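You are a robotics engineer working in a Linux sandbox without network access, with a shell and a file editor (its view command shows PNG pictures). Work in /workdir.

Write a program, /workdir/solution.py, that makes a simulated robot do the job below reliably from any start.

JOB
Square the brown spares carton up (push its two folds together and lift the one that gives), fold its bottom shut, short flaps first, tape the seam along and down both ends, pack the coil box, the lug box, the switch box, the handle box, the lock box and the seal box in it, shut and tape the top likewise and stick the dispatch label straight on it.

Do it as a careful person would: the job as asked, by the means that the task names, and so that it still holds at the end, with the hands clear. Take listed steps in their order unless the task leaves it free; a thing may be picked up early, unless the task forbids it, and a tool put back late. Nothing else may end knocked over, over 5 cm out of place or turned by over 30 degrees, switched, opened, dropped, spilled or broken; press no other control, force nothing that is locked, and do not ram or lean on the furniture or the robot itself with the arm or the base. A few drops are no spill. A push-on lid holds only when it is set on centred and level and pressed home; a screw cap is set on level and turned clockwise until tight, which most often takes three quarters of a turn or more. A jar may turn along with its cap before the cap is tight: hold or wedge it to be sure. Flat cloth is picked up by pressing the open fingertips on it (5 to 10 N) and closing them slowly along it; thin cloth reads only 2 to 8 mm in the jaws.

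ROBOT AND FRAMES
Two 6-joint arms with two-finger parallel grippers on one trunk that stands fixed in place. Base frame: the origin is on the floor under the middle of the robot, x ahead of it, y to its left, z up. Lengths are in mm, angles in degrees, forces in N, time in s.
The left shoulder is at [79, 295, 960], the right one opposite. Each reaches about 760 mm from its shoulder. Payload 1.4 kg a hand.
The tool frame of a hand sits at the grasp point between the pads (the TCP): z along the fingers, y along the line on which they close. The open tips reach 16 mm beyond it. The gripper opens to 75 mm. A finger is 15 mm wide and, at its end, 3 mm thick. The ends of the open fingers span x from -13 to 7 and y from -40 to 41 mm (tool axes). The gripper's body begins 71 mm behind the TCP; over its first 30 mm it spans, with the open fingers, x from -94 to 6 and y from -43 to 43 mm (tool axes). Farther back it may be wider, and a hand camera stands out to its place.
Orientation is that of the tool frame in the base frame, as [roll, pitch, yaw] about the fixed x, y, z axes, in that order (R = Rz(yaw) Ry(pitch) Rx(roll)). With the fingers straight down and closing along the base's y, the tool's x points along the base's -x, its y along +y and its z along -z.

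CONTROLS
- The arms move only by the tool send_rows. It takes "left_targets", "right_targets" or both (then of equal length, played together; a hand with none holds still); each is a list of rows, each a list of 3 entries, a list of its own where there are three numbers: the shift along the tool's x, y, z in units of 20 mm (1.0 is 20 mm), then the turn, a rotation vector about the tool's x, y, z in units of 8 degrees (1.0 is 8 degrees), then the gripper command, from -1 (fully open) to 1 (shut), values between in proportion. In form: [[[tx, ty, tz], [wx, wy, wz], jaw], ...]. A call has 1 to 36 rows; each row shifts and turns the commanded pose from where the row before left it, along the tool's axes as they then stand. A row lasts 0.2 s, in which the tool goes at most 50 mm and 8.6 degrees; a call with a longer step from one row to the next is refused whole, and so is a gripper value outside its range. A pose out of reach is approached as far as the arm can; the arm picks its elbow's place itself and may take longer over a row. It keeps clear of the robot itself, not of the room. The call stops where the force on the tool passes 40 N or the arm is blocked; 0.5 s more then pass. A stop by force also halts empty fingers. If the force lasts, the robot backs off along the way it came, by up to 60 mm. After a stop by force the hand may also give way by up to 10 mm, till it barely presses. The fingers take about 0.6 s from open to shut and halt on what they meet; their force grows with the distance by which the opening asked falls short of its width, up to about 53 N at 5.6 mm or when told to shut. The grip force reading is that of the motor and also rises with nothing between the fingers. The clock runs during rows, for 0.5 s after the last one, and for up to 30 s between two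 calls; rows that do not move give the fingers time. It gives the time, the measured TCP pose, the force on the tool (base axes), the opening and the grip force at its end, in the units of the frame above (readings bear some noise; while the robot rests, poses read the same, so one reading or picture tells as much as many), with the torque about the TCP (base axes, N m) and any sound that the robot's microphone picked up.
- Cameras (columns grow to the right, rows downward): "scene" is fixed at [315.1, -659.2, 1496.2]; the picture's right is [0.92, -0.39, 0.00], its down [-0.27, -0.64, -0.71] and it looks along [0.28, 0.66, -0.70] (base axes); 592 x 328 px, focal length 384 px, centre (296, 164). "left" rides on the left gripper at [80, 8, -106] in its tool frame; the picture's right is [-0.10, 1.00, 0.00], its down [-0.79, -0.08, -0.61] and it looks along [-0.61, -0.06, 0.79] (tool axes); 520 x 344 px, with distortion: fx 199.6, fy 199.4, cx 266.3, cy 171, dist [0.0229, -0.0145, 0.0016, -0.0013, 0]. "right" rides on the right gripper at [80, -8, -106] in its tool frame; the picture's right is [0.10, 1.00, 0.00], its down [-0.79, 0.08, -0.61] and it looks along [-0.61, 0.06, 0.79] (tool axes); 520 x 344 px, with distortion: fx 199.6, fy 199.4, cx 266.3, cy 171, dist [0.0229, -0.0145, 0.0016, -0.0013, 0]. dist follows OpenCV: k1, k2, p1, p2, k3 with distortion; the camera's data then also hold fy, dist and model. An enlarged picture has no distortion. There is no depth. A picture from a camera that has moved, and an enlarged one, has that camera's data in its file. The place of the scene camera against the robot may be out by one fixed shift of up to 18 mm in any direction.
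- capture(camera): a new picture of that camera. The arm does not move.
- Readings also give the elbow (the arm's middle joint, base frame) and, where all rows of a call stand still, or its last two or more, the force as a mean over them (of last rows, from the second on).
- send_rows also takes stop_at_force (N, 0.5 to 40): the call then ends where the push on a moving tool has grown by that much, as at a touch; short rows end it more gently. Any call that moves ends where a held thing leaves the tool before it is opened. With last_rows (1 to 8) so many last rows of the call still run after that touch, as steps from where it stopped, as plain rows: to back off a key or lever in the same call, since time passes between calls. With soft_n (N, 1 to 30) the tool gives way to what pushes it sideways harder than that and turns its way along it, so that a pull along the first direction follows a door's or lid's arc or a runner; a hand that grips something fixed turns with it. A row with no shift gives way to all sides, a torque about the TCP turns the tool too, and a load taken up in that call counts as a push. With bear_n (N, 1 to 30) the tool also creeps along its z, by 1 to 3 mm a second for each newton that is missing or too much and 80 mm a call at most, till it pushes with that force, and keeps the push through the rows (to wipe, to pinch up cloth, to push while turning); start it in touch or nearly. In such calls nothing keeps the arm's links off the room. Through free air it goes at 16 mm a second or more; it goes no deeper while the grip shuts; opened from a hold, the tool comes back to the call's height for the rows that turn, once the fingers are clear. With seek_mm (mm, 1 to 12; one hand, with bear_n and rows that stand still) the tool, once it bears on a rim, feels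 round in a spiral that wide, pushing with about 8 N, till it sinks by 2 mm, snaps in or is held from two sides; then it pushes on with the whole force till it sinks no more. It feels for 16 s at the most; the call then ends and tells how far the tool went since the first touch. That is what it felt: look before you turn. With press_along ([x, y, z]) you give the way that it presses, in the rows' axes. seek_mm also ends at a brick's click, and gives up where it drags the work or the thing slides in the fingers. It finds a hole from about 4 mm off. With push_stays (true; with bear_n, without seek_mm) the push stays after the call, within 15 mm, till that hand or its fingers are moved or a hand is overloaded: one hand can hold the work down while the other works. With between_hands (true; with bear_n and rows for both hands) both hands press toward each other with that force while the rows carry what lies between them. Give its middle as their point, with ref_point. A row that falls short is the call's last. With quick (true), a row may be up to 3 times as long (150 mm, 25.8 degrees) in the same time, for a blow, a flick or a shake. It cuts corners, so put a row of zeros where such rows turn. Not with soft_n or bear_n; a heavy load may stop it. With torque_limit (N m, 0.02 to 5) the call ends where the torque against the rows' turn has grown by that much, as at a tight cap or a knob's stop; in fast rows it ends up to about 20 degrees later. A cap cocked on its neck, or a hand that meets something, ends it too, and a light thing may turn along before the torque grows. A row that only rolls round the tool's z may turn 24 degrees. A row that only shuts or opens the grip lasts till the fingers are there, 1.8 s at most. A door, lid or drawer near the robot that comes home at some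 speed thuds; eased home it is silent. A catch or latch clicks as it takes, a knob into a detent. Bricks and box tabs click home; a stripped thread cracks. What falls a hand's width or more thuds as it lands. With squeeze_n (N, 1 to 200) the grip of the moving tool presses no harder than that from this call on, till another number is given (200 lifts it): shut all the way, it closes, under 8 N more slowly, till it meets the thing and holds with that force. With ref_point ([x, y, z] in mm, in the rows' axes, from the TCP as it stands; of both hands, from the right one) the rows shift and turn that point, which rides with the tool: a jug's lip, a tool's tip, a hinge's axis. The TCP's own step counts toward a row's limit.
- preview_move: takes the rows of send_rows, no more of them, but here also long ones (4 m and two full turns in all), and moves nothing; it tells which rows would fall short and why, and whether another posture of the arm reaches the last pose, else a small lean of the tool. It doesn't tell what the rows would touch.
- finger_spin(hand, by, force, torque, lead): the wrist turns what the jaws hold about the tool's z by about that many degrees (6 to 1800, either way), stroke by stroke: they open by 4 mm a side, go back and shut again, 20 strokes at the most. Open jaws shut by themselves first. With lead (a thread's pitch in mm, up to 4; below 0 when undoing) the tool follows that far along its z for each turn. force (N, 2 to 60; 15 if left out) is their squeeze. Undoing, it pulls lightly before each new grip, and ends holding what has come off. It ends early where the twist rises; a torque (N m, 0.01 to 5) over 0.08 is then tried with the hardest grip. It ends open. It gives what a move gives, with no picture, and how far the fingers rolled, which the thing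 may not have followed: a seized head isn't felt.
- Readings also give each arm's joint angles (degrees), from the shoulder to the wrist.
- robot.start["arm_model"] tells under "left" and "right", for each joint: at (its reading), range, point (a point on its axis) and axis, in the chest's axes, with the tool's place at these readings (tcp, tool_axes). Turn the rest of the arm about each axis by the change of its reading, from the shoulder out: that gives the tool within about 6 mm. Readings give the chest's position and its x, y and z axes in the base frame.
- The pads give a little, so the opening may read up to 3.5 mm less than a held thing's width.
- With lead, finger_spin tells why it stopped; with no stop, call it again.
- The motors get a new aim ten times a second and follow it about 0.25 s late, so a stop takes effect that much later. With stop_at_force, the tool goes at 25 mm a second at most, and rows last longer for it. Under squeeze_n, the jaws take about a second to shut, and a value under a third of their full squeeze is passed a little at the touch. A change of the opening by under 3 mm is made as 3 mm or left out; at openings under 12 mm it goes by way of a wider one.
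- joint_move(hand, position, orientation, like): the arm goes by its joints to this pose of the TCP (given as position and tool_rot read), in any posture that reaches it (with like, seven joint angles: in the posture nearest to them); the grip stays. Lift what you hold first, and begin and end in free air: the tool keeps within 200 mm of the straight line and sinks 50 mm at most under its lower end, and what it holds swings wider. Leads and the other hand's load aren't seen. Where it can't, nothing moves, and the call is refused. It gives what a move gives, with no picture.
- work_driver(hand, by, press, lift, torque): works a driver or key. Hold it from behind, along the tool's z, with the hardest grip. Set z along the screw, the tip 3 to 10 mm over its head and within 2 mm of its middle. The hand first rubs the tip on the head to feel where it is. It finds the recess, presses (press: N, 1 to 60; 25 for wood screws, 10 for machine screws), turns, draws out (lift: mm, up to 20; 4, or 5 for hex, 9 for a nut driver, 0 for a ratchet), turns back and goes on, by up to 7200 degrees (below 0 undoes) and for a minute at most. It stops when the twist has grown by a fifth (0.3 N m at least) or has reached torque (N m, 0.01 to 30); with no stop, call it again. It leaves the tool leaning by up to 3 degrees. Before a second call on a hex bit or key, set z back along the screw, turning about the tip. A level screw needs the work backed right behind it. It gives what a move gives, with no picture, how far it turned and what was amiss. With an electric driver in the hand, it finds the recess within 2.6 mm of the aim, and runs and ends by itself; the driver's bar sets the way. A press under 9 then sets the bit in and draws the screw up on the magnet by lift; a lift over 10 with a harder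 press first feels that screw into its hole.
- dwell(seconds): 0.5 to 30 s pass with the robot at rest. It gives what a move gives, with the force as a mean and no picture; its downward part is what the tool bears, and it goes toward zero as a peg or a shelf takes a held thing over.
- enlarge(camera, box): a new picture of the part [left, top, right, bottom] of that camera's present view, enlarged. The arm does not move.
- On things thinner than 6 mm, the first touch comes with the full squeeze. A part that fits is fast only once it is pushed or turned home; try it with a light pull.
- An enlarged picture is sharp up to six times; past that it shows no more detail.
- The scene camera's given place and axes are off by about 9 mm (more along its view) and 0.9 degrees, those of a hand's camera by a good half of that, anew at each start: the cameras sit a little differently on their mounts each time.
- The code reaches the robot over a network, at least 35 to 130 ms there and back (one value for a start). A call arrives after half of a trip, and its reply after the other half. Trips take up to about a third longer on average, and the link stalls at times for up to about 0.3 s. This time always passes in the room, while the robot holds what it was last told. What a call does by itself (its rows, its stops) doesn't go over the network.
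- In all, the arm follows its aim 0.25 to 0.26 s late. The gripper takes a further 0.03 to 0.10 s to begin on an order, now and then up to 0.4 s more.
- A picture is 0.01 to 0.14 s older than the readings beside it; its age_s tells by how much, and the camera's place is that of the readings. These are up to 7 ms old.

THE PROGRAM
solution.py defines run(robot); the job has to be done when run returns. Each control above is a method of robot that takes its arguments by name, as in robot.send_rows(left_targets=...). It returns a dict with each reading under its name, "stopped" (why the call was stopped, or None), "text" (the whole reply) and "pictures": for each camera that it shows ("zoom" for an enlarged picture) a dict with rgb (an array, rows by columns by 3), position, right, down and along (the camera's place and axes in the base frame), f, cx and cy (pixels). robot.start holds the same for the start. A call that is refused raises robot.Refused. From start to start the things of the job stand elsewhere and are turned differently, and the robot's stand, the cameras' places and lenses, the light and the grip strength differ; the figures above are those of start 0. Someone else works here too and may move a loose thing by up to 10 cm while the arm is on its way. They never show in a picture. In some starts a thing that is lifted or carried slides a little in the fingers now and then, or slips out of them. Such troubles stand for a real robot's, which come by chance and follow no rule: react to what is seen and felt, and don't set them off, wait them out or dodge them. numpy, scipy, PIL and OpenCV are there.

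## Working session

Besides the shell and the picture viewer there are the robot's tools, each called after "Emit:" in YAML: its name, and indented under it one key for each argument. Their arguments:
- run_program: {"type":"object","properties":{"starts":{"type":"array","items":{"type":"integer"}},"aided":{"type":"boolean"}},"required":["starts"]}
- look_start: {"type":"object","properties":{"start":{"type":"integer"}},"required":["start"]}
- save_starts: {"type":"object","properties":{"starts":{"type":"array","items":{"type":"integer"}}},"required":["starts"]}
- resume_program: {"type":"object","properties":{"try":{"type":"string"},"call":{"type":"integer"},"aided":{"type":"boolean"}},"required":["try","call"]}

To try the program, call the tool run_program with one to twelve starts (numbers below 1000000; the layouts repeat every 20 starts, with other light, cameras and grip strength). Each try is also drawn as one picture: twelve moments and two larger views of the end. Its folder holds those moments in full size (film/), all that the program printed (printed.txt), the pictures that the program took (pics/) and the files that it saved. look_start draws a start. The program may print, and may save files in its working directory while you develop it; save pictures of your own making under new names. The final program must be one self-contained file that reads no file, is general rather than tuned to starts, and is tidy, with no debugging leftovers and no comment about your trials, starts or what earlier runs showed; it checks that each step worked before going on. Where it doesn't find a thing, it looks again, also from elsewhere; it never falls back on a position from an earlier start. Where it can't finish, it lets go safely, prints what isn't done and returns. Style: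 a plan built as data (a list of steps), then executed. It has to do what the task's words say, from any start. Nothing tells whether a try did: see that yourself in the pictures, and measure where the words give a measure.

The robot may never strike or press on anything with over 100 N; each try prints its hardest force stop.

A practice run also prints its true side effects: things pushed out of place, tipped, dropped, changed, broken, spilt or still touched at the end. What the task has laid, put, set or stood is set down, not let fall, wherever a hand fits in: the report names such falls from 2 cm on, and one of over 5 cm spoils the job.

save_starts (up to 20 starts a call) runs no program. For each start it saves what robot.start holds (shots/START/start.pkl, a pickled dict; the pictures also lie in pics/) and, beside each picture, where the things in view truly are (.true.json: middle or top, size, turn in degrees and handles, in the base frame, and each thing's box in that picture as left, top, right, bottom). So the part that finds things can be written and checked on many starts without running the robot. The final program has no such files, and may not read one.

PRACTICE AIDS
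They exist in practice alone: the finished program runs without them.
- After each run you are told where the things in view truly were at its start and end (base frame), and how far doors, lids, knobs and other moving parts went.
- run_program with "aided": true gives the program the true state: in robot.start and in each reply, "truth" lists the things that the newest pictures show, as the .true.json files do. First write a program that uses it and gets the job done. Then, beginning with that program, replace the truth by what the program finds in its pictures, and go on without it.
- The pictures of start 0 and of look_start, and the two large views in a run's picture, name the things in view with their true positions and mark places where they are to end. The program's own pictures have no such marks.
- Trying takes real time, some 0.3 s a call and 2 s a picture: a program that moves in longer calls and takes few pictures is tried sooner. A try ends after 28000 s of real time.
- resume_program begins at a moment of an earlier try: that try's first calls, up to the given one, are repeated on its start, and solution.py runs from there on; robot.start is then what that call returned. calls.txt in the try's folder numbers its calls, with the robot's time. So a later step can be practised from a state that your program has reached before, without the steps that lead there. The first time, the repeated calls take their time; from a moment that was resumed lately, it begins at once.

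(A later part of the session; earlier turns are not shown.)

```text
truly, at the start (base frame, mm): brown spares carton middle [464.0, -155.0, 742.0], turned -75.0 degrees; coil box middle [353.0, 147.0, 759.0], turned -43.0 degrees; brown spares carton inside top [421.0, -166.0, 818.0], turned -75.0 degrees; lug box middle [633.0, -68.0, 757.0], turned -168.0 degrees; switch box middle [626.0, 253.0, 755.0], turned -7.0 degrees; handle box middle [536.0, 66.0, 754.0], turned 10.0 degrees; lock box middle [410.0, 17.0, 753.0], turned 170.0 degrees; seal box middle [458.0, 133.0, 752.0], turned -40.0 degrees; dispatch label middle [657.0, 107.0, 815.0], turned -112.0 degrees; brown spares carton left bottom flap middle [373.0, -143.0, 748.0], turned to 0.0 degrees (shut 90.0, open 0.0); brown spares carton front bottom flap middle [378.0, -178.0, 742.0], turned to 0.0 degrees (shut 90.0, open 0.0); brown spares carton left wall middle [455.0, -121.0, 748.0], turned to 2.0 degrees (shut 90.0, open 0.0); brown spares carton back bottom flap middle [417.0, -323.0, 751.0], turned to 0.0 degrees (shut 90.0, open 0.0); brown spares carton back wall middle [503.0, -300.0, 751.0], turned to 178.0 degrees (shut 90.0, open 0.0); brown spares carton left top flap middle [537.0, -99.0, 748.0], turned to 0.0 degrees (shut 90.0, open 0.0); brown spares carton front top flap middle [550.0, -132.0, 742.0], turned to 0.0 degrees (shut 90.0, open 0.0)
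truly, at the end (base frame, mm): brown spares carton middle [472.0, -71.0, 792.0], turned -38.0 degrees; seal box middle [506.0, -157.0, 759.0], turned 53.0 degrees; dispatch label middle [445.0, -109.0, 845.0], turned -127.0 degrees; brown spares carton back top flap middle [401.0, -162.0, 843.0], turned to 90.3 degrees (shut 90.0, open 0.0); brown spares carton back wall middle [377.0, -192.0, 792.0], turned to 89.9 degrees (shut 90.0, open 0.0); brown spares carton left top flap middle [366.0, -86.0, 839.0], turned to 90.0 degrees (shut 90.0, open 0.0); brown spares carton right top flap middle [483.0, -177.0, 839.0], turned to 90.0 degrees (shut 90.0, open 0.0); brown spares carton front top flap middle [449.0, -101.0, 843.0], turned to 90.2 degrees (shut 90.0, open 0.0); brown spares carton left wall middle [336.0, -63.0, 792.0], turned to 90.1 degrees (shut 90.0, open 0.0); brown spares carton back bottom flap middle [401.0, -162.0, 742.0], turned to 90.0 degrees (shut 90.0, open 0.0); brown spares carton right wall middle [513.0, -200.0, 792.0], turned to 90.1 degrees (shut 90.0, open 0.0); brown spares carton left bottom flap middle [366.0, -86.0, 745.0], turned to 89.7 degrees (shut 90.0, open 0.0)
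truly, parts that move: brown spares carton left bottom flap turns from 90 (shut) to 0 (open) degrees: 0 at the start, 0 to 154.3 on the way, 89.7 at the end; brown spares carton front bottom flap turns from 90 (shut) to 0 (open) degrees: 0 at the start, -1.6 to 90.6 on the way, 90 at the end; brown spares carton left wall turns from 90 (shut) to 0 (open) degrees: 2 at the start, 2 to 102 on the way, 90.1 at the end; brown spares carton back bottom flap turns from 90 (shut) to 0 (open) degrees: 0 at the start, -1.7 to 90.5 on the way, 90 at the end; brown spares carton back wall turns from 90 (shut) to 0 (open) degrees: 178 at the start, 45 to 178 on the way, 89.9 at the end; brown spares carton left top flap turns from 90 (shut) to 0 (open) degrees: 0 at the start, 0 to 143.4 on the way, 90 at the end; brown spares carton front top flap turns from 90 (shut) to 0 (open) degrees: 0 at the start, 0 to 90.3 on the way, 90.2 at the end; brown spares carton back top flap turns from 90 (shut) to 0 (open) degrees: 0 at the start, -0.2 to 90.4 on the way, 90.3 at the end
Trouble: stopped in row 7 (left hand): the held thing left the tool; the commanded pose is now the measured one
Trouble: the jaws missed the lock box
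Trouble: the lock box is not between the jaws
Trouble: something holds a hand back
Done: the carton is packed, taped and labelled.

start 117: the program ran to its end; ended at 320 s after 179 calls; force stops 0; side effects: none; picture: runs/091_start117/film.png
truly, at the start (base frame, mm): coil box middle [439.0, 109.0, 759.0], turned -83.0 degrees; brown spares carton inside top [502.0, -186.0, 818.0], turned -73.0 degrees; lug box middle [462.0, 319.0, 757.0], turned -174.0 degrees; switch box middle [587.0, 48.0, 755.0], turned -154.0 degrees; handle box middle [381.0, 214.0, 754.0], turned -18.0 degrees; lock box middle [396.0, -28.0, 753.0], turned 14.0 degrees; seal box middle [356.0, 93.0, 752.0], turned 95.0 degrees; dispatch label middle [600.0, 205.0, 815.0], turned -76.0 degrees; brown spares carton left bottom flap middle [453.0, -164.0, 748.0], turned to 0.0 degrees (shut 90.0, open 0.0); brown spares carton front bottom flap middle [459.0, -199.0, 742.0], turned to 0.0 degrees (shut 90.0, open 0.0); brown spares carton left wall middle [534.0, -140.0, 748.0], turned to 2.0 degrees (shut 90.0, open 0.0); brown spares carton back bottom flap middle [503.0, -343.0, 751.0], turned to 0.0 degrees (shut 90.0, open 0.0); brown spares carton left top flap middle [616.0, -115.0, 748.0], turned to 0.0 degrees (shut 90.0, open 0.0); brown spares carton right bottom flap middle [517.0, -375.0, 744.0], turned to -0.0 degrees (shut 90.0, open 0.0); brown spares carton front top flap middle [629.0, -148.0, 742.0], turned to 0.0 degrees (shut 90.0, open 0.0); label feeder middle [626.0, 211.0, 777.0], turned -76.0 degrees
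truly, at the end (base frame, mm): brown spares carton middle [411.0, -143.0, 742.0], turned -101.0 degrees; coil box middle [344.0, 322.0, 759.0], turned 0.0 degrees; brown spares carton inside top [368.0, -134.0, 818.0], turned -101.0 degrees; lug box middle [462.0, 319.0, 757.0], turned -174.0 degrees; switch box middle [587.0, 48.0, 755.0], turned -154.0 degrees; handle box middle [381.0, 214.0, 754.0], turned -18.0 degrees; lock box middle [470.0, 195.0, 753.0], turned 20.0 degrees; seal box middle [343.0, 126.0, 752.0], turned -40.0 degrees; dispatch label middle [600.0, 205.0, 815.0], turned -76.0 degrees; brown spares carton back bottom flap middle [295.0, -273.0, 751.0], turned to 0.0 degrees (shut 90.0, open 0.0); brown spares carton right bottom flap middle [292.0, -308.0, 744.0], turned to -0.0 degrees (shut 90.0, open 0.0); brown spares carton back wall middle [383.0, -290.0, 751.0], turned to 178.0 degrees (shut 90.0, open 0.0); brown spares carton right wall middle [376.0, -325.0, 744.0], turned to 2.0 degrees (shut 90.0, open 0.0); brown spares carton front bottom flap middle [324.0, -126.0, 742.0], turned to 0.0 degrees (shut 90.0, open 0.0); brown spares carton left bottom flap middle [335.0, -92.0, 748.0], turned to 0.0 degrees (shut 90.0, open 0.0); brown spares carton back top flap middle [470.0, -307.0, 751.0], turned to 0.0 degrees (shut 90.0, open 0.0)
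truly, parts that move: brown spares carton left bottom flap turns from 90 (shut) to 0 (open) degrees: 0 at the start, 0 to 0 on the way, 0 at the end; brown spares carton front bottom flap turns from 90 (shut) to 0 (open) degrees: 0 at the start, 0 to 0 on the way, 0 at the end; brown spares carton left wall turns from 90 (shut) to 0 (open) degrees: 2 at the start, 2 to 2 on the way, 2 at the end; brown spares carton back bottom flap turns from 90 (shut) to 0 (open) degrees: 0 at the start, 0 to 0 on the way, 0 at the end; brown spares carton left top flap turns from 90 (shut) to 0 (open) degrees: 0 at the start, 0 to 0 on the way, 0 at the end; brown spares carton right bottom flap turns from 90 (shut) to 0 (open) degrees: -0 at the start, -0 to -0 on the way, -0 at the end; brown spares carton front top flap turns from 90 (shut) to 0 (open) degrees: 0 at the start, 0 to 0.1 on the way, 0.1 at the end; brown spares carton back wall turns from 90 (shut) to 0 (open) degrees: 178 at the start, 178 to 178 on the way, 178 at the end
Not done: slide the flat carton into reach; make room there; push the folds together; square the carton up; turn its bottom up; fold the short bottom flaps; turn the carton for taping its bottom; fold the long bottom flaps; fetch the tape gun; tape the right half of the bottom; tape the left half of the bottom; tape the right end of the bottom; tape the left end of the bottom; lay the tape gun down; turn the carton back; lay it down; stand it on its bottom; pack the coil box; pack the lug box; pack the switch box; pack the handle box; bring the carton between the hands; pack the lock box; pack the seal box; fold the short top flaps; turn the carton for taping its top; fold the long top flaps; fetch the tape gun again; tape the right half of the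 top; tape the left half of the top; tape the right end of the top; tape the left end of the top; lay the tape gun down again; put it back in its place; take the label; lay it on the carton; rub it down

start 118: the program ran to its end; ended at 745 s after 423 calls; force stops 0; side effects: none; picture: runs/091_start118/film.png
truly, at the start (base frame, mm): brown spares carton middle [504.0, -191.0, 742.0], turned -93.0 degrees; coil box middle [515.0, 125.0, 759.0], turned -159.0 degrees; brown spares carton inside top [459.0, -189.0, 818.0], turned -93.0 degrees; lug box middle [670.0, 185.0, 757.0], turned 63.0 degrees; switch box middle [425.0, 175.0, 755.0], turned -39.0 degrees; handle box middle [622.0, 1.0, 754.0], turned 22.0 degrees; lock box middle [422.0, 70.0, 753.0], turned 39.0 degrees; seal box middle [525.0, 10.0, 752.0], turned 61.0 degrees; dispatch label middle [711.0, 37.0, 815.0], turned -87.0 degrees; brown spares carton left bottom flap middle [421.0, -152.0, 748.0], turned to 0.0 degrees (shut 90.0, open 0.0); brown spares carton front bottom flap middle [415.0, -187.0, 742.0], turned to 0.0 degrees (shut 90.0, open 0.0); brown spares carton left wall middle [506.0, -156.0, 748.0], turned to 2.0 degrees (shut 90.0, open 0.0); brown spares carton back bottom flap middle [408.0, -337.0, 751.0], turned to 0.0 degrees (shut 90.0, open 0.0); brown spares carton back wall middle [496.0, -341.0, 751.0], turned to 178.0 degrees (shut 90.0, open 0.0); brown spares carton left top flap middle [590.0, -160.0, 748.0], turned to 0.0 degrees (shut 90.0, open 0.0); brown spares carton front top flap middle [593.0, -196.0, 742.0], turned to 0.0 degrees (shut 90.0, open 0.0)
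truly, at the end (base frame, mm): brown spares carton middle [395.0, -205.0, 866.0], turned -30.0 degrees; coil box middle [521.0, 149.0, 759.0], turned 180.0 degrees; brown spares carton inside top [434.0, -138.0, 911.0], turned -30.0 degrees; lug box middle [623.0, 150.0, 757.0], turned 122.0 degrees; switch box middle [425.0, 175.0, 755.0], turned -39.0 degrees; handle box middle [594.0, 267.0, 754.0], turned 39.0 degrees; lock box middle [496.0, 246.0, 753.0], turned 1.0 degrees; seal box middle [395.0, 271.0, 752.0], turned 0.0 degrees; dispatch label middle [711.0, 37.0, 815.0], turned -87.0 degrees; brown spares carton front bottom flap middle [414.0, -172.0, 917.0], turned to 90.3 degrees (shut 90.0, open 0.0); brown spares carton left bottom flap middle [372.0, -104.0, 913.0], turned to 90.7 degrees (shut 90.0, open 0.0); brown spares carton left wall middle [340.0, -84.0, 866.0], turned to 87.5 degrees (shut 90.0, open 0.0); brown spares carton back bottom flap middle [459.0, -108.0, 917.0], turned to 90.3 degrees (shut 90.0, open 0.0); brown spares carton right bottom flap middle [501.0, -176.0, 913.0], turned to 90.1 degrees (shut 90.0, open 0.0); brown spares carton front top flap middle [396.0, -204.0, 778.0], turned to 1.7 degrees (shut 90.0, open 0.0); brown spares carton left top flap middle [340.0, -84.0, 782.0], turned to 0.0 degrees (shut 90.0, open 0.0)
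truly, parts that move: brown spares carton left bottom flap turns from 90 (shut) to 0 (open) degrees: 0 at the start, 0 to 149.7 on the way, 90.7 at the end; brown spares carton front bottom flap turns from 90 (shut) to 0 (open) degrees: 0 at the start, 0 to 90.3 on the way, 90.3 at the end; brown spares carton left wall turns from 90 (shut) to 0 (open) degrees: 2 at the start, 2 to 102.8 on the way, 87.5 at the end; brown spares carton back bottom flap turns from 90 (shut) to 0 (open) degrees: 0 at the start, 0 to 90.4 on the way, 90.3 at the end; brown spares carton back wall turns from 90 (shut) to 0 (open) degrees: 178 at the start, 45 to 178 on the way, 92.5 at the end; brown spares carton left top flap turns from 90 (shut) to 0 (open) degrees: 0 at the start, 0 to 0 on the way, 0 at the end; brown spares carton front top flap turns from 90 (shut) to 0 (open) degrees: 0 at the start, 0 to 6.4 on the way, 1.7 at the end; brown spares carton back top flap turns from 90 (shut) to 0 (open) degrees: 0 at the start, 0 to 3.4 on the way, 2.3 at the end
Trouble: there is no way to tape the right end
Trouble: there is no way to tape the right end
Trouble: there is no way to tape the right end
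Trouble: there is no way to tape the right end
Not done: tape the right end of the bottom; tape the left end of the bottom; lay the tape gun down; turn the carton back; lay it down; stand it on its bottom; pack the coil box; pack the lug box; pack the switch box; pack the handle box; bring the carton between the hands; pack the lock box; pack the seal box; fold the short top flaps; turn the carton for taping its top; fold the long top flaps; fetch the tape gun again; tape the right half of the top; tape the left half of the top; tape the right end of the top; tape the left end of the top; lay the tape gun down again; put it back in its place; take the label; lay it on the carton; rub it down

start 119: the program ran to its end; ended at 2204 s after 1331 calls; force stops 0; side effects: none; picture: runs/091_start119/film.png
truly, at the start (base frame, mm): brown spares carton middle [412.0, -77.0, 742.0], turned -75.0 degrees; coil box middle [507.0, 230.0, 759.0], turned 13.0 degrees; brown spares carton inside top [369.0, -88.0, 818.0], turned -75.0 degrees; lug box middle [433.0, 352.0, 757.0], turned 109.0 degrees; switch box middle [623.0, 252.0, 755.0], turned -62.0 degrees; handle box middle [352.0, 271.0, 754.0], turned -2.0 degrees; lock box middle [515.0, 114.0, 753.0], turned -55.0 degrees; seal box middle [368.0, 113.0, 752.0], turned 112.0 degrees; dispatch label middle [630.0, 122.0, 815.0], turned -92.0 degrees; brown spares carton front bottom flap middle [326.0, -99.0, 742.0], turned to 0.0 degrees (shut 90.0, open 0.0); brown spares carton left bottom flap middle [321.0, -64.0, 748.0], turned to 0.0 degrees (shut 90.0, open 0.0); brown spares carton left wall middle [403.0, -43.0, 748.0], turned to 2.0 degrees (shut 90.0, open 0.0); brown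 spares carton back bottom flap middle [364.0, -244.0, 751.0], turned to 0.0 degrees (shut 90.0, open 0.0); brown spares carton back wall middle [450.0, -222.0, 751.0], turned to 178.0 degrees (shut 90.0, open 0.0); brown spares carton left top flap middle [485.0, -21.0, 748.0], turned to 0.0 degrees (shut 90.0, open 0.0); brown spares carton front top flap middle [498.0, -54.0, 742.0], turned to 0.0 degrees (shut 90.0, open 0.0)
truly, at the end (base frame, mm): brown spares carton middle [472.0, -75.0, 792.0], turned -34.0 degrees; seal box middle [514.0, -158.0, 759.0], turned -125.0 degrees; dispatch label middle [451.0, -116.0, 845.0], turned -125.0 degrees; brown spares carton back top flap middle [409.0, -172.0, 843.0], turned to 90.2 degrees (shut 90.0, open 0.0); brown spares carton left top flap middle [369.0, -97.0, 839.0], turned to 89.9 degrees (shut 90.0, open 0.0); brown spares carton back wall middle [387.0, -203.0, 792.0], turned to 90.8 degrees (shut 90.0, open 0.0); brown spares carton right top flap middle [490.0, -181.0, 839.0], turned to 89.9 degrees (shut 90.0, open 0.0); brown spares carton front top flap middle [451.0, -107.0, 843.0], turned to 90.2 degrees (shut 90.0, open 0.0); brown spares carton left wall middle [337.0, -76.0, 792.0], turned to 89.2 degrees (shut 90.0, open 0.0); brown spares carton back bottom flap middle [409.0, -172.0, 742.0], turned to 90.0 degrees (shut 90.0, open 0.0); brown spares carton right wall middle [522.0, -202.0, 792.0], turned to 89.2 degrees (shut 90.0, open 0.0)
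truly, parts that move: brown spares carton front bottom flap turns from 90 (shut) to 0 (open) degrees: 0 at the start, -3.2 to 90.6 on the way, 90 at the end; brown spares carton left bottom flap turns from 90 (shut) to 0 (open) degrees: 0 at the start, 0 to 156.3 on the way, 89.7 at the end; brown spares carton left wall turns from 90 (shut) to 0 (open) degrees: 2 at the start, 2 to 101.4 on the way, 89.2 at the end; brown spares carton back bottom flap turns from 90 (shut) to 0 (open) degrees: 0 at the start, -3.7 to 90.6 on the way, 90 at the end; brown spares carton back wall turns from 90 (shut) to 0 (open) degrees: 178 at the start, 45 to 178 on the way, 90.8 at the end; brown spares carton left top flap turns from 90 (shut) to 0 (open) degrees: 0 at the start, 0 to 143.5 on the way, 89.9 at the end; brown spares carton front top flap turns from 90 (shut) to 0 (open) degrees: 0 at the start, 0 to 90.3 on the way, 90.2 at the end; brown spares carton back top flap turns from 90 (shut) to 0 (open) degrees: 0 at the start, 0 to 90.4 on the way, 90.2 at the end
Trouble: stopped in row 4 (left hand): the held thing left the tool; the commanded pose is now the measured one
Trouble: stopped in row 4 (left hand): the held thing left the tool; the commanded pose is now the measured one
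Trouble: stopped in row 4 (right hand): the held thing left the tool; the commanded pose is now the measured one
Trouble: stopped in row 4 (left hand): the held thing left the tool; the commanded pose is now the measured one
Trouble: stopped in row 6 (right hand): the held thing left the tool; the commanded pose is now the measured one
Trouble: stopped in row 6 (right hand): the held thing left the tool; the commanded pose is now the measured one
Done: the carton is packed, taped and labelled.

start 120: the program ran to its end; ended at 1785 s after 1079 calls; force stops 0; side effects: none; picture: runs/091_start120/film.png
truly, at the start (base frame, mm): brown spares carton middle [493.0, -65.0, 742.0], turned -75.0 degrees; coil box middle [620.0, 199.0, 759.0], turned -93.0 degrees; brown spares carton inside top [450.0, -76.0, 818.0], turned -75.0 degrees; lug box middle [615.0, 103.0, 757.0], turned 108.0 degrees; switch box middle [524.0, 132.0, 755.0], turned -177.0 degrees; handle box middle [436.0, 208.0, 754.0], turned -80.0 degrees; lock box middle [573.0, 320.0, 753.0], turned -13.0 degrees; seal box middle [492.0, 302.0, 752.0], turned -3.0 degrees; dispatch label middle [725.0, 154.0, 815.0], turned -79.0 degrees; brown spares carton left bottom flap middle [402.0, -53.0, 748.0], turned to 0.0 degrees (shut 90.0, open 0.0); brown spares carton front bottom flap middle [407.0, -88.0, 742.0], turned to 0.0 degrees (shut 90.0, open 0.0); brown spares carton back bottom flap middle [445.0, -233.0, 751.0], turned to 0.0 degrees (shut 90.0, open 0.0); brown spares carton left wall middle [484.0, -31.0, 748.0], turned to 2.0 degrees (shut 90.0, open 0.0); brown spares carton right bottom flap middle [458.0, -266.0, 744.0], turned to -0.0 degrees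 (shut 90.0, open 0.0); brown spares carton back wall middle [531.0, -210.0, 751.0], turned to 178.0 degrees (shut 90.0, open 0.0); brown spares carton left top flap middle [567.0, -10.0, 748.0], turned to 0.0 degrees (shut 90.0, open 0.0)
truly, at the end (base frame, mm): brown spares carton middle [475.0, -73.0, 792.0], turned -34.0 degrees; seal box middle [518.0, -159.0, 759.0], turned -123.0 degrees; dispatch label middle [455.0, -114.0, 845.0], turned -124.0 degrees; brown spares carton back top flap middle [414.0, -171.0, 843.0], turned to 90.2 degrees (shut 90.0, open 0.0); brown spares carton back wall middle [392.0, -203.0, 792.0], turned to 91.8 degrees (shut 90.0, open 0.0); brown spares carton left top flap middle [373.0, -96.0, 839.0], turned to 89.9 degrees (shut 90.0, open 0.0); brown spares carton right top flap middle [494.0, -181.0, 839.0], turned to 89.9 degrees (shut 90.0, open 0.0); brown spares carton front top flap middle [454.0, -105.0, 843.0], turned to 90.2 degrees (shut 90.0, open 0.0); brown spares carton left wall middle [341.0, -75.0, 792.0], turned to 88.2 degrees (shut 90.0, open 0.0); brown spares carton right wall middle [526.0, -201.0, 792.0], turned to 88.2 degrees (shut 90.0, open 0.0)
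truly, parts that move: brown spares carton left bottom flap turns from 90 (shut) to 0 (open) degrees: 0 at the start, 0 to 149.7 on the way, 89.7 at the end; brown spares carton front bottom flap turns from 90 (shut) to 0 (open) degrees: 0 at the start, 0 to 90.4 on the way, 90 at the end; brown spares carton back bottom flap turns from 90 (shut) to 0 (open) degrees: 0 at the start, 0 to 90.4 on the way, 90 at the end; brown spares carton left wall turns from 90 (shut) to 0 (open) degrees: 2 at the start, 2 to 102.2 on the way, 88.2 at the end; brown spares carton right bottom flap turns from 90 (shut) to 0 (open) degrees: -0 at the start, -0 to 148.6 on the way, 89.7 at the end; brown spares carton back wall turns from 90 (shut) to 0 (open) degrees: 178 at the start, 45 to 178 on the way, 91.8 at the end; brown spares carton left top flap turns from 90 (shut) to 0 (open) degrees: 0 at the start, -1.5 to 143.6 on the way, 89.9 at the end; brown spares carton right wall turns from 90 (shut) to 0 (open) degrees: 2 at the start, 2 to 135 on the way, 88.2 at the end
Trouble: stopped in row 4 (right hand): the held thing left the tool; the commanded pose is now the measured one
Trouble: left hand out of reach, approached as far as the arm can
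Trouble: right hand out of reach, approached as far as the arm can
Trouble: right hand out of reach, approached as far as the arm can
Trouble: right hand out of reach, approached as far as the arm can
Trouble: stopped in row 11 (left hand): the held thing left the tool; the commanded pose is now the measured one
Done: the carton is packed, taped and labelled.

start 121: the program ran to its end; ended at 1734 s after 1002 calls; force stops 0; side effects: none; picture: runs/091_start121/film.png
truly, at the start (base frame, mm): brown spares carton middle [473.0, -253.0, 742.0], turned -69.0 degrees; coil box middle [376.0, 134.0, 759.0], turned -79.0 degrees; brown spares carton inside top [432.0, -269.0, 818.0], turned -69.0 degrees; lug box middle [480.0, -70.0, 757.0], turned 107.0 degrees; switch box middle [493.0, 8.0, 755.0], turned 84.0 degrees; handle box middle [289.0, 201.0, 754.0], turned 7.0 degrees; lock box middle [527.0, 136.0, 753.0], turned -146.0 degrees; seal box middle [388.0, -55.0, 752.0], turned -110.0 degrees; dispatch label middle [644.0, -12.0, 815.0], turned -64.0 degrees; brown spares carton left bottom flap middle [381.0, -251.0, 748.0], turned to 0.0 degrees (shut 90.0, open 0.0); brown spares carton front bottom flap middle [391.0, -286.0, 742.0], turned to 0.0 degrees (shut 90.0, open 0.0); brown spares carton left wall middle [460.0, -221.0, 748.0], turned to 2.0 degrees (shut 90.0, open 0.0); brown spares carton left top flap middle [540.0, -190.0, 748.0], turned to 0.0 degrees (shut 90.0, open 0.0); brown spares carton front top flap middle [556.0, -221.0, 742.0], turned to 0.0 degrees (shut 90.0, open 0.0); brown spares carton back bottom flap middle [445.0, -425.0, 751.0], turned to 0.0 degrees (shut 90.0, open 0.0); brown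 spares carton back wall middle [528.0, -393.0, 751.0], turned to 178.0 degrees (shut 90.0, open 0.0)
truly, at the end (base frame, mm): brown spares carton middle [453.0, -103.0, 792.0], turned -34.0 degrees; seal box middle [491.0, -186.0, 759.0], turned -123.0 degrees; dispatch label middle [428.0, -134.0, 845.0], turned -121.0 degrees; brown spares carton back top flap middle [390.0, -199.0, 843.0], turned to 90.3 degrees (shut 90.0, open 0.0); brown spares carton left top flap middle [350.0, -125.0, 839.0], turned to 90.0 degrees (shut 90.0, open 0.0); brown spares carton back wall middle [368.0, -231.0, 792.0], turned to 90.8 degrees (shut 90.0, open 0.0); brown spares carton left wall middle [318.0, -104.0, 792.0], turned to 89.2 degrees (shut 90.0, open 0.0); brown spares carton front top flap middle [431.0, -134.0, 843.0], turned to 90.3 degrees (shut 90.0, open 0.0); brown spares carton right top flap middle [471.0, -208.0, 839.0], turned to 90.0 degrees (shut 90.0, open 0.0); brown spares carton back bottom flap middle [390.0, -199.0, 742.0], turned to 90.0 degrees (shut 90.0, open 0.0); brown spares carton right wall middle [503.0, -229.0, 792.0], turned to 89.2 degrees (shut 90.0, open 0.0)
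truly, parts that move: brown spares carton left bottom flap turns from 90 (shut) to 0 (open) degrees: 0 at the start, 0 to 152.1 on the way, 89.7 at the end; brown spares carton front bottom flap turns from 90 (shut) to 0 (open) degrees: 0 at the start, 0 to 90.5 on the way, 90 at the end; brown spares carton left wall turns from 90 (shut) to 0 (open) degrees: 2 at the start, 2 to 101.3 on the way, 89.2 at the end; brown spares carton left top flap turns from 90 (shut) to 0 (open) degrees: 0 at the start, 0 to 143.5 on the way, 90 at the end; brown spares carton front top flap turns from 90 (shut) to 0 (open) degrees: 0 at the start, 0 to 90.3 on the way, 90.3 at the end; brown spares carton back bottom flap turns from 90 (shut) to 0 (open) degrees: 0 at the start, 0 to 90.5 on the way, 90 at the end; brown spares carton back wall turns from 90 (shut) to 0 (open) degrees: 178 at the start, 45 to 178 on the way, 90.8 at the end; brown spares carton back top flap turns from 90 (shut) to 0 (open) degrees: 0 at the start, -0.2 to 90.3 on the way, 90.3 at the end
Done: the carton is packed, taped and labelled.

start 122: the program ran to its end; ended at 687 s after 369 calls; force stops 0; side effects: none; picture: runs/091_start122/film.png
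truly, at the start (base frame, mm): brown spares carton middle [533.0, -142.0, 742.0], turned -89.0 degrees; coil box middle [425.0, 47.0, 759.0], turned -75.0 degrees; brown spares carton inside top [488.0, -142.0, 818.0], turned -89.0 degrees; lug box middle [541.0, 16.0, 757.0], turned 76.0 degrees; switch box middle [563.0, 116.0, 755.0], turned -78.0 degrees; handle box middle [483.0, 281.0, 754.0], turned -143.0 degrees; lock box middle [474.0, 166.0, 753.0], turned 32.0 degrees; seal box middle [580.0, 278.0, 752.0], turned -9.0 degrees; dispatch label middle [691.0, 117.0, 815.0], turned -68.0 degrees; brown spares carton left bottom flap middle [447.0, -108.0, 748.0], turned to 0.0 degrees (shut 90.0, open 0.0); brown spares carton front bottom flap middle [444.0, -143.0, 742.0], turned to 0.0 degrees (shut 90.0, open 0.0); brown spares carton back bottom flap middle [446.0, -293.0, 751.0], turned to 0.0 degrees (shut 90.0, open 0.0); brown spares carton left wall middle [532.0, -107.0, 748.0], turned to 2.0 degrees (shut 90.0, open 0.0); brown spares carton right bottom flap middle [450.0, -328.0, 744.0], turned to -0.0 degrees (shut 90.0, open 0.0); brown spares carton back wall middle [535.0, -292.0, 751.0], turned to 178.0 degrees (shut 90.0, open 0.0); brown spares carton right wall middle [535.0, -327.0, 744.0], turned to 2.0 degrees (shut 90.0, open 0.0)
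truly, at the end (base frame, mm): brown spares carton middle [392.0, -204.0, 866.0], turned -32.0 degrees; coil box middle [400.0, 246.0, 759.0], turned 0.0 degrees; brown spares carton inside top [433.0, -140.0, 911.0], turned -32.0 degrees; lug box middle [547.0, 196.0, 757.0], turned 0.0 degrees; switch box middle [563.0, 116.0, 755.0], turned -78.0 degrees; handle box middle [483.0, 281.0, 754.0], turned -143.0 degrees; lock box middle [474.0, 166.0, 753.0], turned 32.0 degrees; seal box middle [580.0, 278.0, 752.0], turned -9.0 degrees; dispatch label middle [691.0, 117.0, 815.0], turned -68.0 degrees; brown spares carton front bottom flap middle [412.0, -172.0, 917.0], turned to 90.3 degrees (shut 90.0, open 0.0); brown spares carton left bottom flap middle [373.0, -103.0, 913.0], turned to 90.4 degrees (shut 90.0, open 0.0); brown spares carton left wall middle [341.0, -81.0, 866.0], turned to 87.4 degrees (shut 90.0, open 0.0); brown spares carton back bottom flap middle [459.0, -111.0, 917.0], turned to 90.3 degrees (shut 90.0, open 0.0); brown spares carton right bottom flap middle [499.0, -180.0, 913.0], turned to 90.1 degrees (shut 90.0, open 0.0); brown spares carton front top flap middle [392.0, -204.0, 778.0], turned to 1.3 degrees (shut 90.0, open 0.0); brown spares carton left top flap middle [341.0, -81.0, 782.0], turned to 0.0 degrees (shut 90.0, open 0.0)
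truly, parts that move: brown spares carton left bottom flap turns from 90 (shut) to 0 (open) degrees: 0 at the start, 0 to 149.2 on the way, 90.4 at the end; brown spares carton front bottom flap turns from 90 (shut) to 0 (open) degrees: 0 at the start, 0 to 90.4 on the way, 90.3 at the end; brown spares carton back bottom flap turns from 90 (shut) to 0 (open) degrees: 0 at the start, 0 to 90.3 on the way, 90.3 at the end; brown spares carton left wall turns from 90 (shut) to 0 (open) degrees: 2 at the start, 2 to 102.9 on the way, 87.4 at the end; brown spares carton right bottom flap turns from 90 (shut) to 0 (open) degrees: -0 at the start, -0 to 147.9 on the way, 90.1 at the end; brown spares carton back wall turns from 90 (shut) to 0 (open) degrees: 178 at the start, 45 to 178 on the way, 92.6 at the end; brown spares carton right wall turns from 90 (shut) to 0 (open) degrees: 2 at the start, 2 to 135 on the way, 87.4 at the end; brown spares carton left top flap turns from 90 (shut) to 0 (open) degrees: 0 at the start, 0 to 0 on the way, 0 at the end
Trouble: there is no way to tape the right end
Trouble: there is no way to tape the right end
Trouble: there is no way to tape the right end
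Trouble: there is no way to tape the right end
Not done: tape the right end of the bottom; tape the left end of the bottom; lay the tape gun down; turn the carton back; lay it down; stand it on its bottom; pack the coil box; pack the lug box; pack the switch box; pack the handle box; bring the carton between the hands; pack the lock box; pack the seal box; fold the short top flaps; turn the carton for taping its top; fold the long top flaps; fetch the tape gun again; tape the right half of the top; tape the left half of the top; tape the right end of the top; tape the left end of the top; lay the tape gun down again; put it back in its place; take the label; lay it on the carton; rub it down
```

```bash
cd /workdir/dev; ls ../runs/091_start118 | head; tail -5 ../runs/091_start118/calls.txt | cut -c1-200; cat ../runs/091_start120/printed.txt | cut -c1-120;  grep -n -i "reach" ../runs/091_start120/calls.txt | cut -c1-200 | head; python3 b.py go
```

```text
calls.txt
film
film.png
pics
printed.txt
solution.py
419 731.8 s send_rows
420 733.6 s send_rows
421 735.0 s send_rows
422 742.8 s send_rows
423 745.0 s send_rows
Trouble: stopped in row 4 (right hand): the held thing left the tool; the commanded pose is now the measured one
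Trouble: left hand out of reach, approached as far as the arm can
Trouble: right hand out of reach, approached as far as the arm can
Trouble: right hand out of reach, approached as far as the arm can
Trouble: right hand out of reach, approached as far as the arm can
Trouble: stopped in row 11 (left hand): the held thing left the tool; the commanded pose is now the measured one
Done: the carton is packed, taped and labelled.
smoke ok send_rows
```

Emit:
run_program:
  starts: [116,117,118,120,122]
  aided: true

```text
start 116: the program ran to its end; ended at 682 s after 369 calls; force stops 0; side effects: spares gun is still touched; picture: runs/092_start116/film.png
truly, at the start (base frame, mm): brown spares carton middle [464.0, -155.0, 742.0], turned -75.0 degrees; coil box middle [353.0, 147.0, 759.0], turned -43.0 degrees; brown spares carton inside top [421.0, -166.0, 818.0], turned -75.0 degrees; lug box middle [633.0, -68.0, 757.0], turned -168.0 degrees; switch box middle [626.0, 253.0, 755.0], turned -7.0 degrees; handle box middle [536.0, 66.0, 754.0], turned 10.0 degrees; lock box middle [410.0, 17.0, 753.0], turned 170.0 degrees; seal box middle [458.0, 133.0, 752.0], turned -40.0 degrees; dispatch label middle [657.0, 107.0, 815.0], turned -112.0 degrees; brown spares carton left bottom flap middle [373.0, -143.0, 748.0], turned to 0.0 degrees (shut 90.0, open 0.0); brown spares carton front bottom flap middle [378.0, -178.0, 742.0], turned to 0.0 degrees (shut 90.0, open 0.0); brown spares carton left wall middle [455.0, -121.0, 748.0], turned to 2.0 degrees (shut 90.0, open 0.0); brown spares carton back bottom flap middle [417.0, -323.0, 751.0], turned to 0.0 degrees (shut 90.0, open 0.0); brown spares carton back wall middle [503.0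, -300.0, 751.0], turned to 178.0 degrees (shut 90.0, open 0.0); brown spares carton left top flap middle [537.0, -99.0, 748.0], turned to 0.0 degrees (shut 90.0, open 0.0); brown spares carton front top flap middle [550.0, -132.0, 742.0], turned to 0.0 degrees (shut 90.0, open 0.0)
truly, at the end (base frame, mm): brown spares carton middle [382.0, -201.0, 866.0], turned -36.0 degrees; coil box middle [353.0, 147.0, 759.0], turned -43.0 degrees; brown spares carton inside top [428.0, -140.0, 911.0], turned -36.0 degrees; lug box middle [540.0, 154.0, 757.0], turned 141.0 degrees; switch box middle [626.0, 253.0, 755.0], turned -7.0 degrees; lock box middle [414.0, 221.0, 753.0], turned -178.0 degrees; seal box middle [458.0, 133.0, 752.0], turned -40.0 degrees; dispatch label middle [657.0, 107.0, 815.0], turned -112.0 degrees; blue tape gun middle [401.0, -527.0, 962.0], turned 97.0 degrees; brown spares carton front bottom flap middle [405.0, -171.0, 917.0], turned to 90.4 degrees (shut 90.0, open 0.0); brown spares carton left wall middle [337.0, -73.0, 866.0], turned to 90.4 degrees (shut 90.0, open 0.0); brown spares carton left bottom flap middle [368.0, -95.0, 912.0], turned to 91.8 degrees (shut 90.0, open 0.0); brown spares carton back bottom flap middle [449.0, -108.0, 917.0], turned to 90.4 degrees (shut 90.0, open 0.0); brown spares carton front top flap middle [383.0, -201.0, 778.0], turned to 1.7 degrees (shut 90.0, open 0.0); brown spares carton back wall middle [472.0, -77.0, 866.0], turned to 89.6 degrees (shut 90.0, open 0.0); brown spares carton left top flap middle [337.0, -73.0, 782.0], turned to 0.0 degrees (shut 90.0, open 0.0)
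truly, parts that move: brown spares carton left bottom flap turns from 90 (shut) to 0 (open) degrees: 0 at the start, 0 to 151.4 on the way, 91.8 at the end; brown spares carton front bottom flap turns from 90 (shut) to 0 (open) degrees: 0 at the start, 0 to 90.4 on the way, 90.4 at the end; brown spares carton left wall turns from 90 (shut) to 0 (open) degrees: 2 at the start, 2 to 102.5 on the way, 90.4 at the end; brown spares carton back bottom flap turns from 90 (shut) to 0 (open) degrees: 0 at the start, 0 to 90.4 on the way, 90.4 at the end; brown spares carton back wall turns from 90 (shut) to 0 (open) degrees: 178 at the start, 45 to 178 on the way, 89.6 at the end; brown spares carton left top flap turns from 90 (shut) to 0 (open) degrees: 0 at the start, 0 to 0 on the way, 0 at the end; brown spares carton front top flap turns from 90 (shut) to 0 (open) degrees: 0 at the start, 0 to 6.3 on the way, 1.7 at the end; brown spares carton back top flap turns from 90 (shut) to 0 (open) degrees: 0 at the start, 0 to 2.6 on the way, 0.7 at the end
FAILED 13 tape the right end of the bottom

start 117: the program ran to its end; ended at 2209 s after 1303 calls; force stops 0; side effects: none; picture: runs/092_start117/film.png
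truly, at the start (base frame, mm): coil box middle [439.0, 109.0, 759.0], turned -83.0 degrees; brown spares carton inside top [502.0, -186.0, 818.0], turned -73.0 degrees; lug box middle [462.0, 319.0, 757.0], turned -174.0 degrees; switch box middle [587.0, 48.0, 755.0], turned -154.0 degrees; handle box middle [381.0, 214.0, 754.0], turned -18.0 degrees; lock box middle [396.0, -28.0, 753.0], turned 14.0 degrees; seal box middle [356.0, 93.0, 752.0], turned 95.0 degrees; dispatch label middle [600.0, 205.0, 815.0], turned -76.0 degrees; brown spares carton left bottom flap middle [453.0, -164.0, 748.0], turned to 0.0 degrees (shut 90.0, open 0.0); brown spares carton front bottom flap middle [459.0, -199.0, 742.0], turned to 0.0 degrees (shut 90.0, open 0.0); brown spares carton left wall middle [534.0, -140.0, 748.0], turned to 2.0 degrees (shut 90.0, open 0.0); brown spares carton back bottom flap middle [503.0, -343.0, 751.0], turned to 0.0 degrees (shut 90.0, open 0.0); brown spares carton left top flap middle [616.0, -115.0, 748.0], turned to 0.0 degrees (shut 90.0, open 0.0); brown spares carton right bottom flap middle [517.0, -375.0, 744.0], turned to -0.0 degrees (shut 90.0, open 0.0); brown spares carton front top flap middle [629.0, -148.0, 742.0], turned to 0.0 degrees (shut 90.0, open 0.0); label feeder middle [626.0, 211.0, 777.0], turned -76.0 degrees
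truly, at the end (base frame, mm): brown spares carton middle [461.0, -70.0, 792.0], turned -35.0 degrees; dispatch label middle [440.0, -103.0, 845.0], turned -125.0 degrees; brown spares carton back top flap middle [400.0, -168.0, 843.0], turned to 90.2 degrees (shut 90.0, open 0.0); brown spares carton back wall middle [379.0, -199.0, 792.0], turned to 92.6 degrees (shut 90.0, open 0.0); brown spares carton left top flap middle [360.0, -91.0, 839.0], turned to 89.9 degrees (shut 90.0, open 0.0); brown spares carton right top flap middle [479.0, -178.0, 839.0], turned to 89.9 degrees (shut 90.0, open 0.0); brown spares carton front top flap middle [439.0, -101.0, 843.0], turned to 90.2 degrees (shut 90.0, open 0.0); brown spares carton left wall middle [328.0, -70.0, 792.0], turned to 87.4 degrees (shut 90.0, open 0.0); brown spares carton right wall middle [512.0, -198.0, 792.0], turned to 87.4 degrees (shut 90.0, open 0.0)
truly, parts that move: brown spares carton left bottom flap turns from 90 (shut) to 0 (open) degrees: 0 at the start, 0 to 152.9 on the way, 89.7 at the end; brown spares carton front bottom flap turns from 90 (shut) to 0 (open) degrees: 0 at the start, 0 to 90.4 on the way, 90 at the end; brown spares carton left wall turns from 90 (shut) to 0 (open) degrees: 2 at the start, 2 to 102.8 on the way, 87.4 at the end; brown spares carton back bottom flap turns from 90 (shut) to 0 (open) degrees: 0 at the start, 0 to 90.3 on the way, 90 at the end; brown spares carton left top flap turns from 90 (shut) to 0 (open) degrees: 0 at the start, -2.2 to 143.6 on the way, 89.9 at the end; brown spares carton right bottom flap turns from 90 (shut) to 0 (open) degrees: -0 at the start, -0 to 148.2 on the way, 89.7 at the end; brown spares carton front top flap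 turns from 90 (shut) to 0 (open) degrees: 0 at the start, 0 to 90.3 on the way, 90.2 at the end; brown spares carton back wall turns from 90 (shut) to 0 (open) degrees: 178 at the start, 45 to 178 on the way, 92.6 at the end

start 118: the program ran to its end; ended at 1851 s after 1145 calls; force stops 0; side effects: none; picture: runs/092_start118/film.png
truly, at the start (base frame, mm): brown spares carton middle [504.0, -191.0, 742.0], turned -93.0 degrees; coil box middle [515.0, 125.0, 759.0], turned -159.0 degrees; brown spares carton inside top [459.0, -189.0, 818.0], turned -93.0 degrees; lug box middle [670.0, 185.0, 757.0], turned 63.0 degrees; switch box middle [425.0, 175.0, 755.0], turned -39.0 degrees; handle box middle [622.0, 1.0, 754.0], turned 22.0 degrees; lock box middle [422.0, 70.0, 753.0], turned 39.0 degrees; seal box middle [525.0, 10.0, 752.0], turned 61.0 degrees; dispatch label middle [711.0, 37.0, 815.0], turned -87.0 degrees; brown spares carton left bottom flap middle [421.0, -152.0, 748.0], turned to 0.0 degrees (shut 90.0, open 0.0); brown spares carton front bottom flap middle [415.0, -187.0, 742.0], turned to 0.0 degrees (shut 90.0, open 0.0); brown spares carton left wall middle [506.0, -156.0, 748.0], turned to 2.0 degrees (shut 90.0, open 0.0); brown spares carton back bottom flap middle [408.0, -337.0, 751.0], turned to 0.0 degrees (shut 90.0, open 0.0); brown spares carton back wall middle [496.0, -341.0, 751.0], turned to 178.0 degrees (shut 90.0, open 0.0); brown spares carton left top flap middle [590.0, -160.0, 748.0], turned to 0.0 degrees (shut 90.0, open 0.0); brown spares carton front top flap middle [593.0, -196.0, 742.0], turned to 0.0 degrees (shut 90.0, open 0.0)
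truly, at the end (base frame, mm): brown spares carton middle [473.0, -68.0, 792.0], turned -34.0 degrees; seal box middle [516.0, -154.0, 759.0], turned -120.0 degrees; dispatch label middle [447.0, -104.0, 845.0], turned -125.0 degrees; brown spares carton back top flap middle [414.0, -168.0, 843.0], turned to 90.3 degrees (shut 90.0, open 0.0); brown spares carton left top flap middle [373.0, -92.0, 839.0], turned to 90.0 degrees (shut 90.0, open 0.0); brown spares carton back wall middle [393.0, -200.0, 792.0], turned to 92.6 degrees (shut 90.0, open 0.0); brown spares carton left wall middle [340.0, -72.0, 792.0], turned to 87.4 degrees (shut 90.0, open 0.0); brown spares carton right top flap middle [494.0, -176.0, 839.0], turned to 90.0 degrees (shut 90.0, open 0.0); brown spares carton front top flap middle [452.0, -100.0, 843.0], turned to 90.2 degrees (shut 90.0, open 0.0); brown spares carton back bottom flap middle [414.0, -168.0, 742.0], turned to 90.0 degrees (shut 90.0, open 0.0)
truly, parts that move: brown spares carton left bottom flap turns from 90 (shut) to 0 (open) degrees: 0 at the start, 0 to 149.5 on the way, 89.7 at the end; brown spares carton front bottom flap turns from 90 (shut) to 0 (open) degrees: 0 at the start, 0 to 90.3 on the way, 90 at the end; brown spares carton left wall turns from 90 (shut) to 0 (open) degrees: 2 at the start, 2 to 101.8 on the way, 87.4 at the end; brown spares carton back bottom flap turns from 90 (shut) to 0 (open) degrees: 0 at the start, 0 to 90.4 on the way, 90 at the end; brown spares carton back wall turns from 90 (shut) to 0 (open) degrees: 178 at the start, 45 to 178 on the way, 92.6 at the end; brown spares carton left top flap turns from 90 (shut) to 0 (open) degrees: 0 at the start, -1.5 to 143.6 on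 the way, 90 at the end; brown spares carton front top flap turns from 90 (shut) to 0 (open) degrees: 0 at the start, -1 to 90.3 on the way, 90.2 at the end; brown spares carton back top flap turns from 90 (shut) to 0 (open) degrees: 0 at the start, -0.3 to 90.3 on the way, 90.3 at the end

start 120: the program ran to its end; ended at 1871 s after 1104 calls; force stops 0; side effects: none; picture: runs/092_start120/film.png
truly, at the start (base frame, mm): brown spares carton middle [493.0, -65.0, 742.0], turned -75.0 degrees; coil box middle [620.0, 199.0, 759.0], turned -93.0 degrees; brown spares carton inside top [450.0, -76.0, 818.0], turned -75.0 degrees; lug box middle [615.0, 103.0, 757.0], turned 108.0 degrees; switch box middle [524.0, 132.0, 755.0], turned -177.0 degrees; handle box middle [436.0, 208.0, 754.0], turned -80.0 degrees; lock box middle [573.0, 320.0, 753.0], turned -13.0 degrees; seal box middle [492.0, 302.0, 752.0], turned -3.0 degrees; dispatch label middle [725.0, 154.0, 815.0], turned -79.0 degrees; brown spares carton left bottom flap middle [402.0, -53.0, 748.0], turned to 0.0 degrees (shut 90.0, open 0.0); brown spares carton front bottom flap middle [407.0, -88.0, 742.0], turned to 0.0 degrees (shut 90.0, open 0.0); brown spares carton back bottom flap middle [445.0, -233.0, 751.0], turned to 0.0 degrees (shut 90.0, open 0.0); brown spares carton left wall middle [484.0, -31.0, 748.0], turned to 2.0 degrees (shut 90.0, open 0.0); brown spares carton right bottom flap middle [458.0, -266.0, 744.0], turned to -0.0 degrees (shut 90.0, open 0.0); brown spares carton back wall middle [531.0, -210.0, 751.0], turned to 178.0 degrees (shut 90.0, open 0.0); brown spares carton left top flap middle [567.0, -10.0, 748.0], turned to 0.0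 degrees (shut 90.0, open 0.0)
truly, at the end (base frame, mm): brown spares carton middle [475.0, -74.0, 792.0], turned -35.0 degrees; seal box middle [515.0, -162.0, 759.0], turned -126.0 degrees; dispatch label middle [454.0, -113.0, 845.0], turned -125.0 degrees; brown spares carton back top flap middle [414.0, -173.0, 843.0], turned to 90.2 degrees (shut 90.0, open 0.0); brown spares carton back wall middle [392.0, -204.0, 792.0], turned to 92.5 degrees (shut 90.0, open 0.0); brown spares carton left top flap middle [374.0, -96.0, 839.0], turned to 89.9 degrees (shut 90.0, open 0.0); brown spares carton right top flap middle [493.0, -182.0, 839.0], turned to 89.9 degrees (shut 90.0, open 0.0); brown spares carton front top flap middle [453.0, -106.0, 843.0], turned to 90.2 degrees (shut 90.0, open 0.0); brown spares carton left wall middle [341.0, -76.0, 792.0], turned to 87.5 degrees (shut 90.0, open 0.0); brown spares carton right wall middle [525.0, -203.0, 792.0], turned to 87.5 degrees (shut 90.0, open 0.0)
truly, parts that move: brown spares carton left bottom flap turns from 90 (shut) to 0 (open) degrees: 0 at the start, 0 to 149.6 on the way, 89.7 at the end; brown spares carton front bottom flap turns from 90 (shut) to 0 (open) degrees: 0 at the start, 0 to 90.4 on the way, 90 at the end; brown spares carton back bottom flap turns from 90 (shut) to 0 (open) degrees: 0 at the start, 0 to 90.3 on the way, 90 at the end; brown spares carton left wall turns from 90 (shut) to 0 (open) degrees: 2 at the start, 2 to 101.7 on the way, 87.5 at the end; brown spares carton right bottom flap turns from 90 (shut) to 0 (open) degrees: -0 at the start, -0.1 to 148.4 on the way, 89.7 at the end; brown spares carton back wall turns from 90 (shut) to 0 (open) degrees: 178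 at the start, 45 to 178 on the way, 92.5 at the end; brown spares carton left top flap turns from 90 (shut) to 0 (open) degrees: 0 at the start, -2.2 to 143.6 on the way, 89.9 at the end; brown spares carton right wall turns from 90 (shut) to 0 (open) degrees: 2 at the start, 2 to 135 on the way, 87.5 at the end

start 122: the program ran to its end; ended at 1656 s after 1039 calls; force stops 0; side effects: none; picture: runs/092_start122/film.png
truly, at the start (base frame, mm): brown spares carton middle [533.0, -142.0, 742.0], turned -89.0 degrees; coil box middle [425.0, 47.0, 759.0], turned -75.0 degrees; brown spares carton inside top [488.0, -142.0, 818.0], turned -89.0 degrees; lug box middle [541.0, 16.0, 757.0], turned 76.0 degrees; switch box middle [563.0, 116.0, 755.0], turned -78.0 degrees; handle box middle [483.0, 281.0, 754.0], turned -143.0 degrees; lock box middle [474.0, 166.0, 753.0], turned 32.0 degrees; seal box middle [580.0, 278.0, 752.0], turned -9.0 degrees; dispatch label middle [691.0, 117.0, 815.0], turned -68.0 degrees; brown spares carton left bottom flap middle [447.0, -108.0, 748.0], turned to 0.0 degrees (shut 90.0, open 0.0); brown spares carton front bottom flap middle [444.0, -143.0, 742.0], turned to 0.0 degrees (shut 90.0, open 0.0); brown spares carton back bottom flap middle [446.0, -293.0, 751.0], turned to 0.0 degrees (shut 90.0, open 0.0); brown spares carton left wall middle [532.0, -107.0, 748.0], turned to 2.0 degrees (shut 90.0, open 0.0); brown spares carton right bottom flap middle [450.0, -328.0, 744.0], turned to -0.0 degrees (shut 90.0, open 0.0); brown spares carton back wall middle [535.0, -292.0, 751.0], turned to 178.0 degrees (shut 90.0, open 0.0); brown spares carton right wall middle [535.0, -327.0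, 744.0], turned to 2.0 degrees (shut 90.0, open 0.0)
truly, at the end (base frame, mm): brown spares carton middle [475.0, -68.0, 792.0], turned -33.0 degrees; seal box middle [518.0, -152.0, 759.0], turned -122.0 degrees; dispatch label middle [691.0, 117.0, 815.0], turned -68.0 degrees; brown spares carton back top flap middle [413.0, -174.0, 866.0], turned to 53.3 degrees (shut 90.0, open 0.0); brown spares carton left top flap middle [375.0, -92.0, 840.0], turned to 88.8 degrees (shut 90.0, open 0.0); brown spares carton back wall middle [396.0, -200.0, 792.0], turned to 92.5 degrees (shut 90.0, open 0.0); brown spares carton front top flap middle [458.0, -94.0, 866.0], turned to 53.2 degrees (shut 90.0, open 0.0); brown spares carton left wall middle [342.0, -73.0, 792.0], turned to 87.5 degrees (shut 90.0, open 0.0); brown spares carton right top flap middle [497.0, -176.0, 840.0], turned to 88.8 degrees (shut 90.0, open 0.0)
truly, parts that move: brown spares carton left bottom flap turns from 90 (shut) to 0 (open) degrees: 0 at the start, 0 to 149.4 on the way, 89.7 at the end; brown spares carton front bottom flap turns from 90 (shut) to 0 (open) degrees: 0 at the start, 0 to 90.4 on the way, 90 at the end; brown spares carton back bottom flap turns from 90 (shut) to 0 (open) degrees: 0 at the start, 0 to 90.3 on the way, 90 at the end; brown spares carton left wall turns from 90 (shut) to 0 (open) degrees: 2 at the start, 2 to 102.2 on the way, 87.5 at the end; brown spares carton right bottom flap turns from 90 (shut) to 0 (open) degrees: -0 at the start, -0 to 148.2 on the way, 89.7 at the end; brown spares carton back wall turns from 90 (shut) to 0 (open) degrees: 178 at the start, 45 to 178 on the way, 92.5 at the end; brown spares carton right wall turns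 from 90 (shut) to 0 (open) degrees: 2 at the start, 2 to 135 on the way, 87.5 at the end; brown spares carton left top flap turns from 90 (shut) to 0 (open) degrees: 0 at the start, -2.4 to 143.6 on the way, 88.8 at the end
FAILED 30 tape the right half of the top
```

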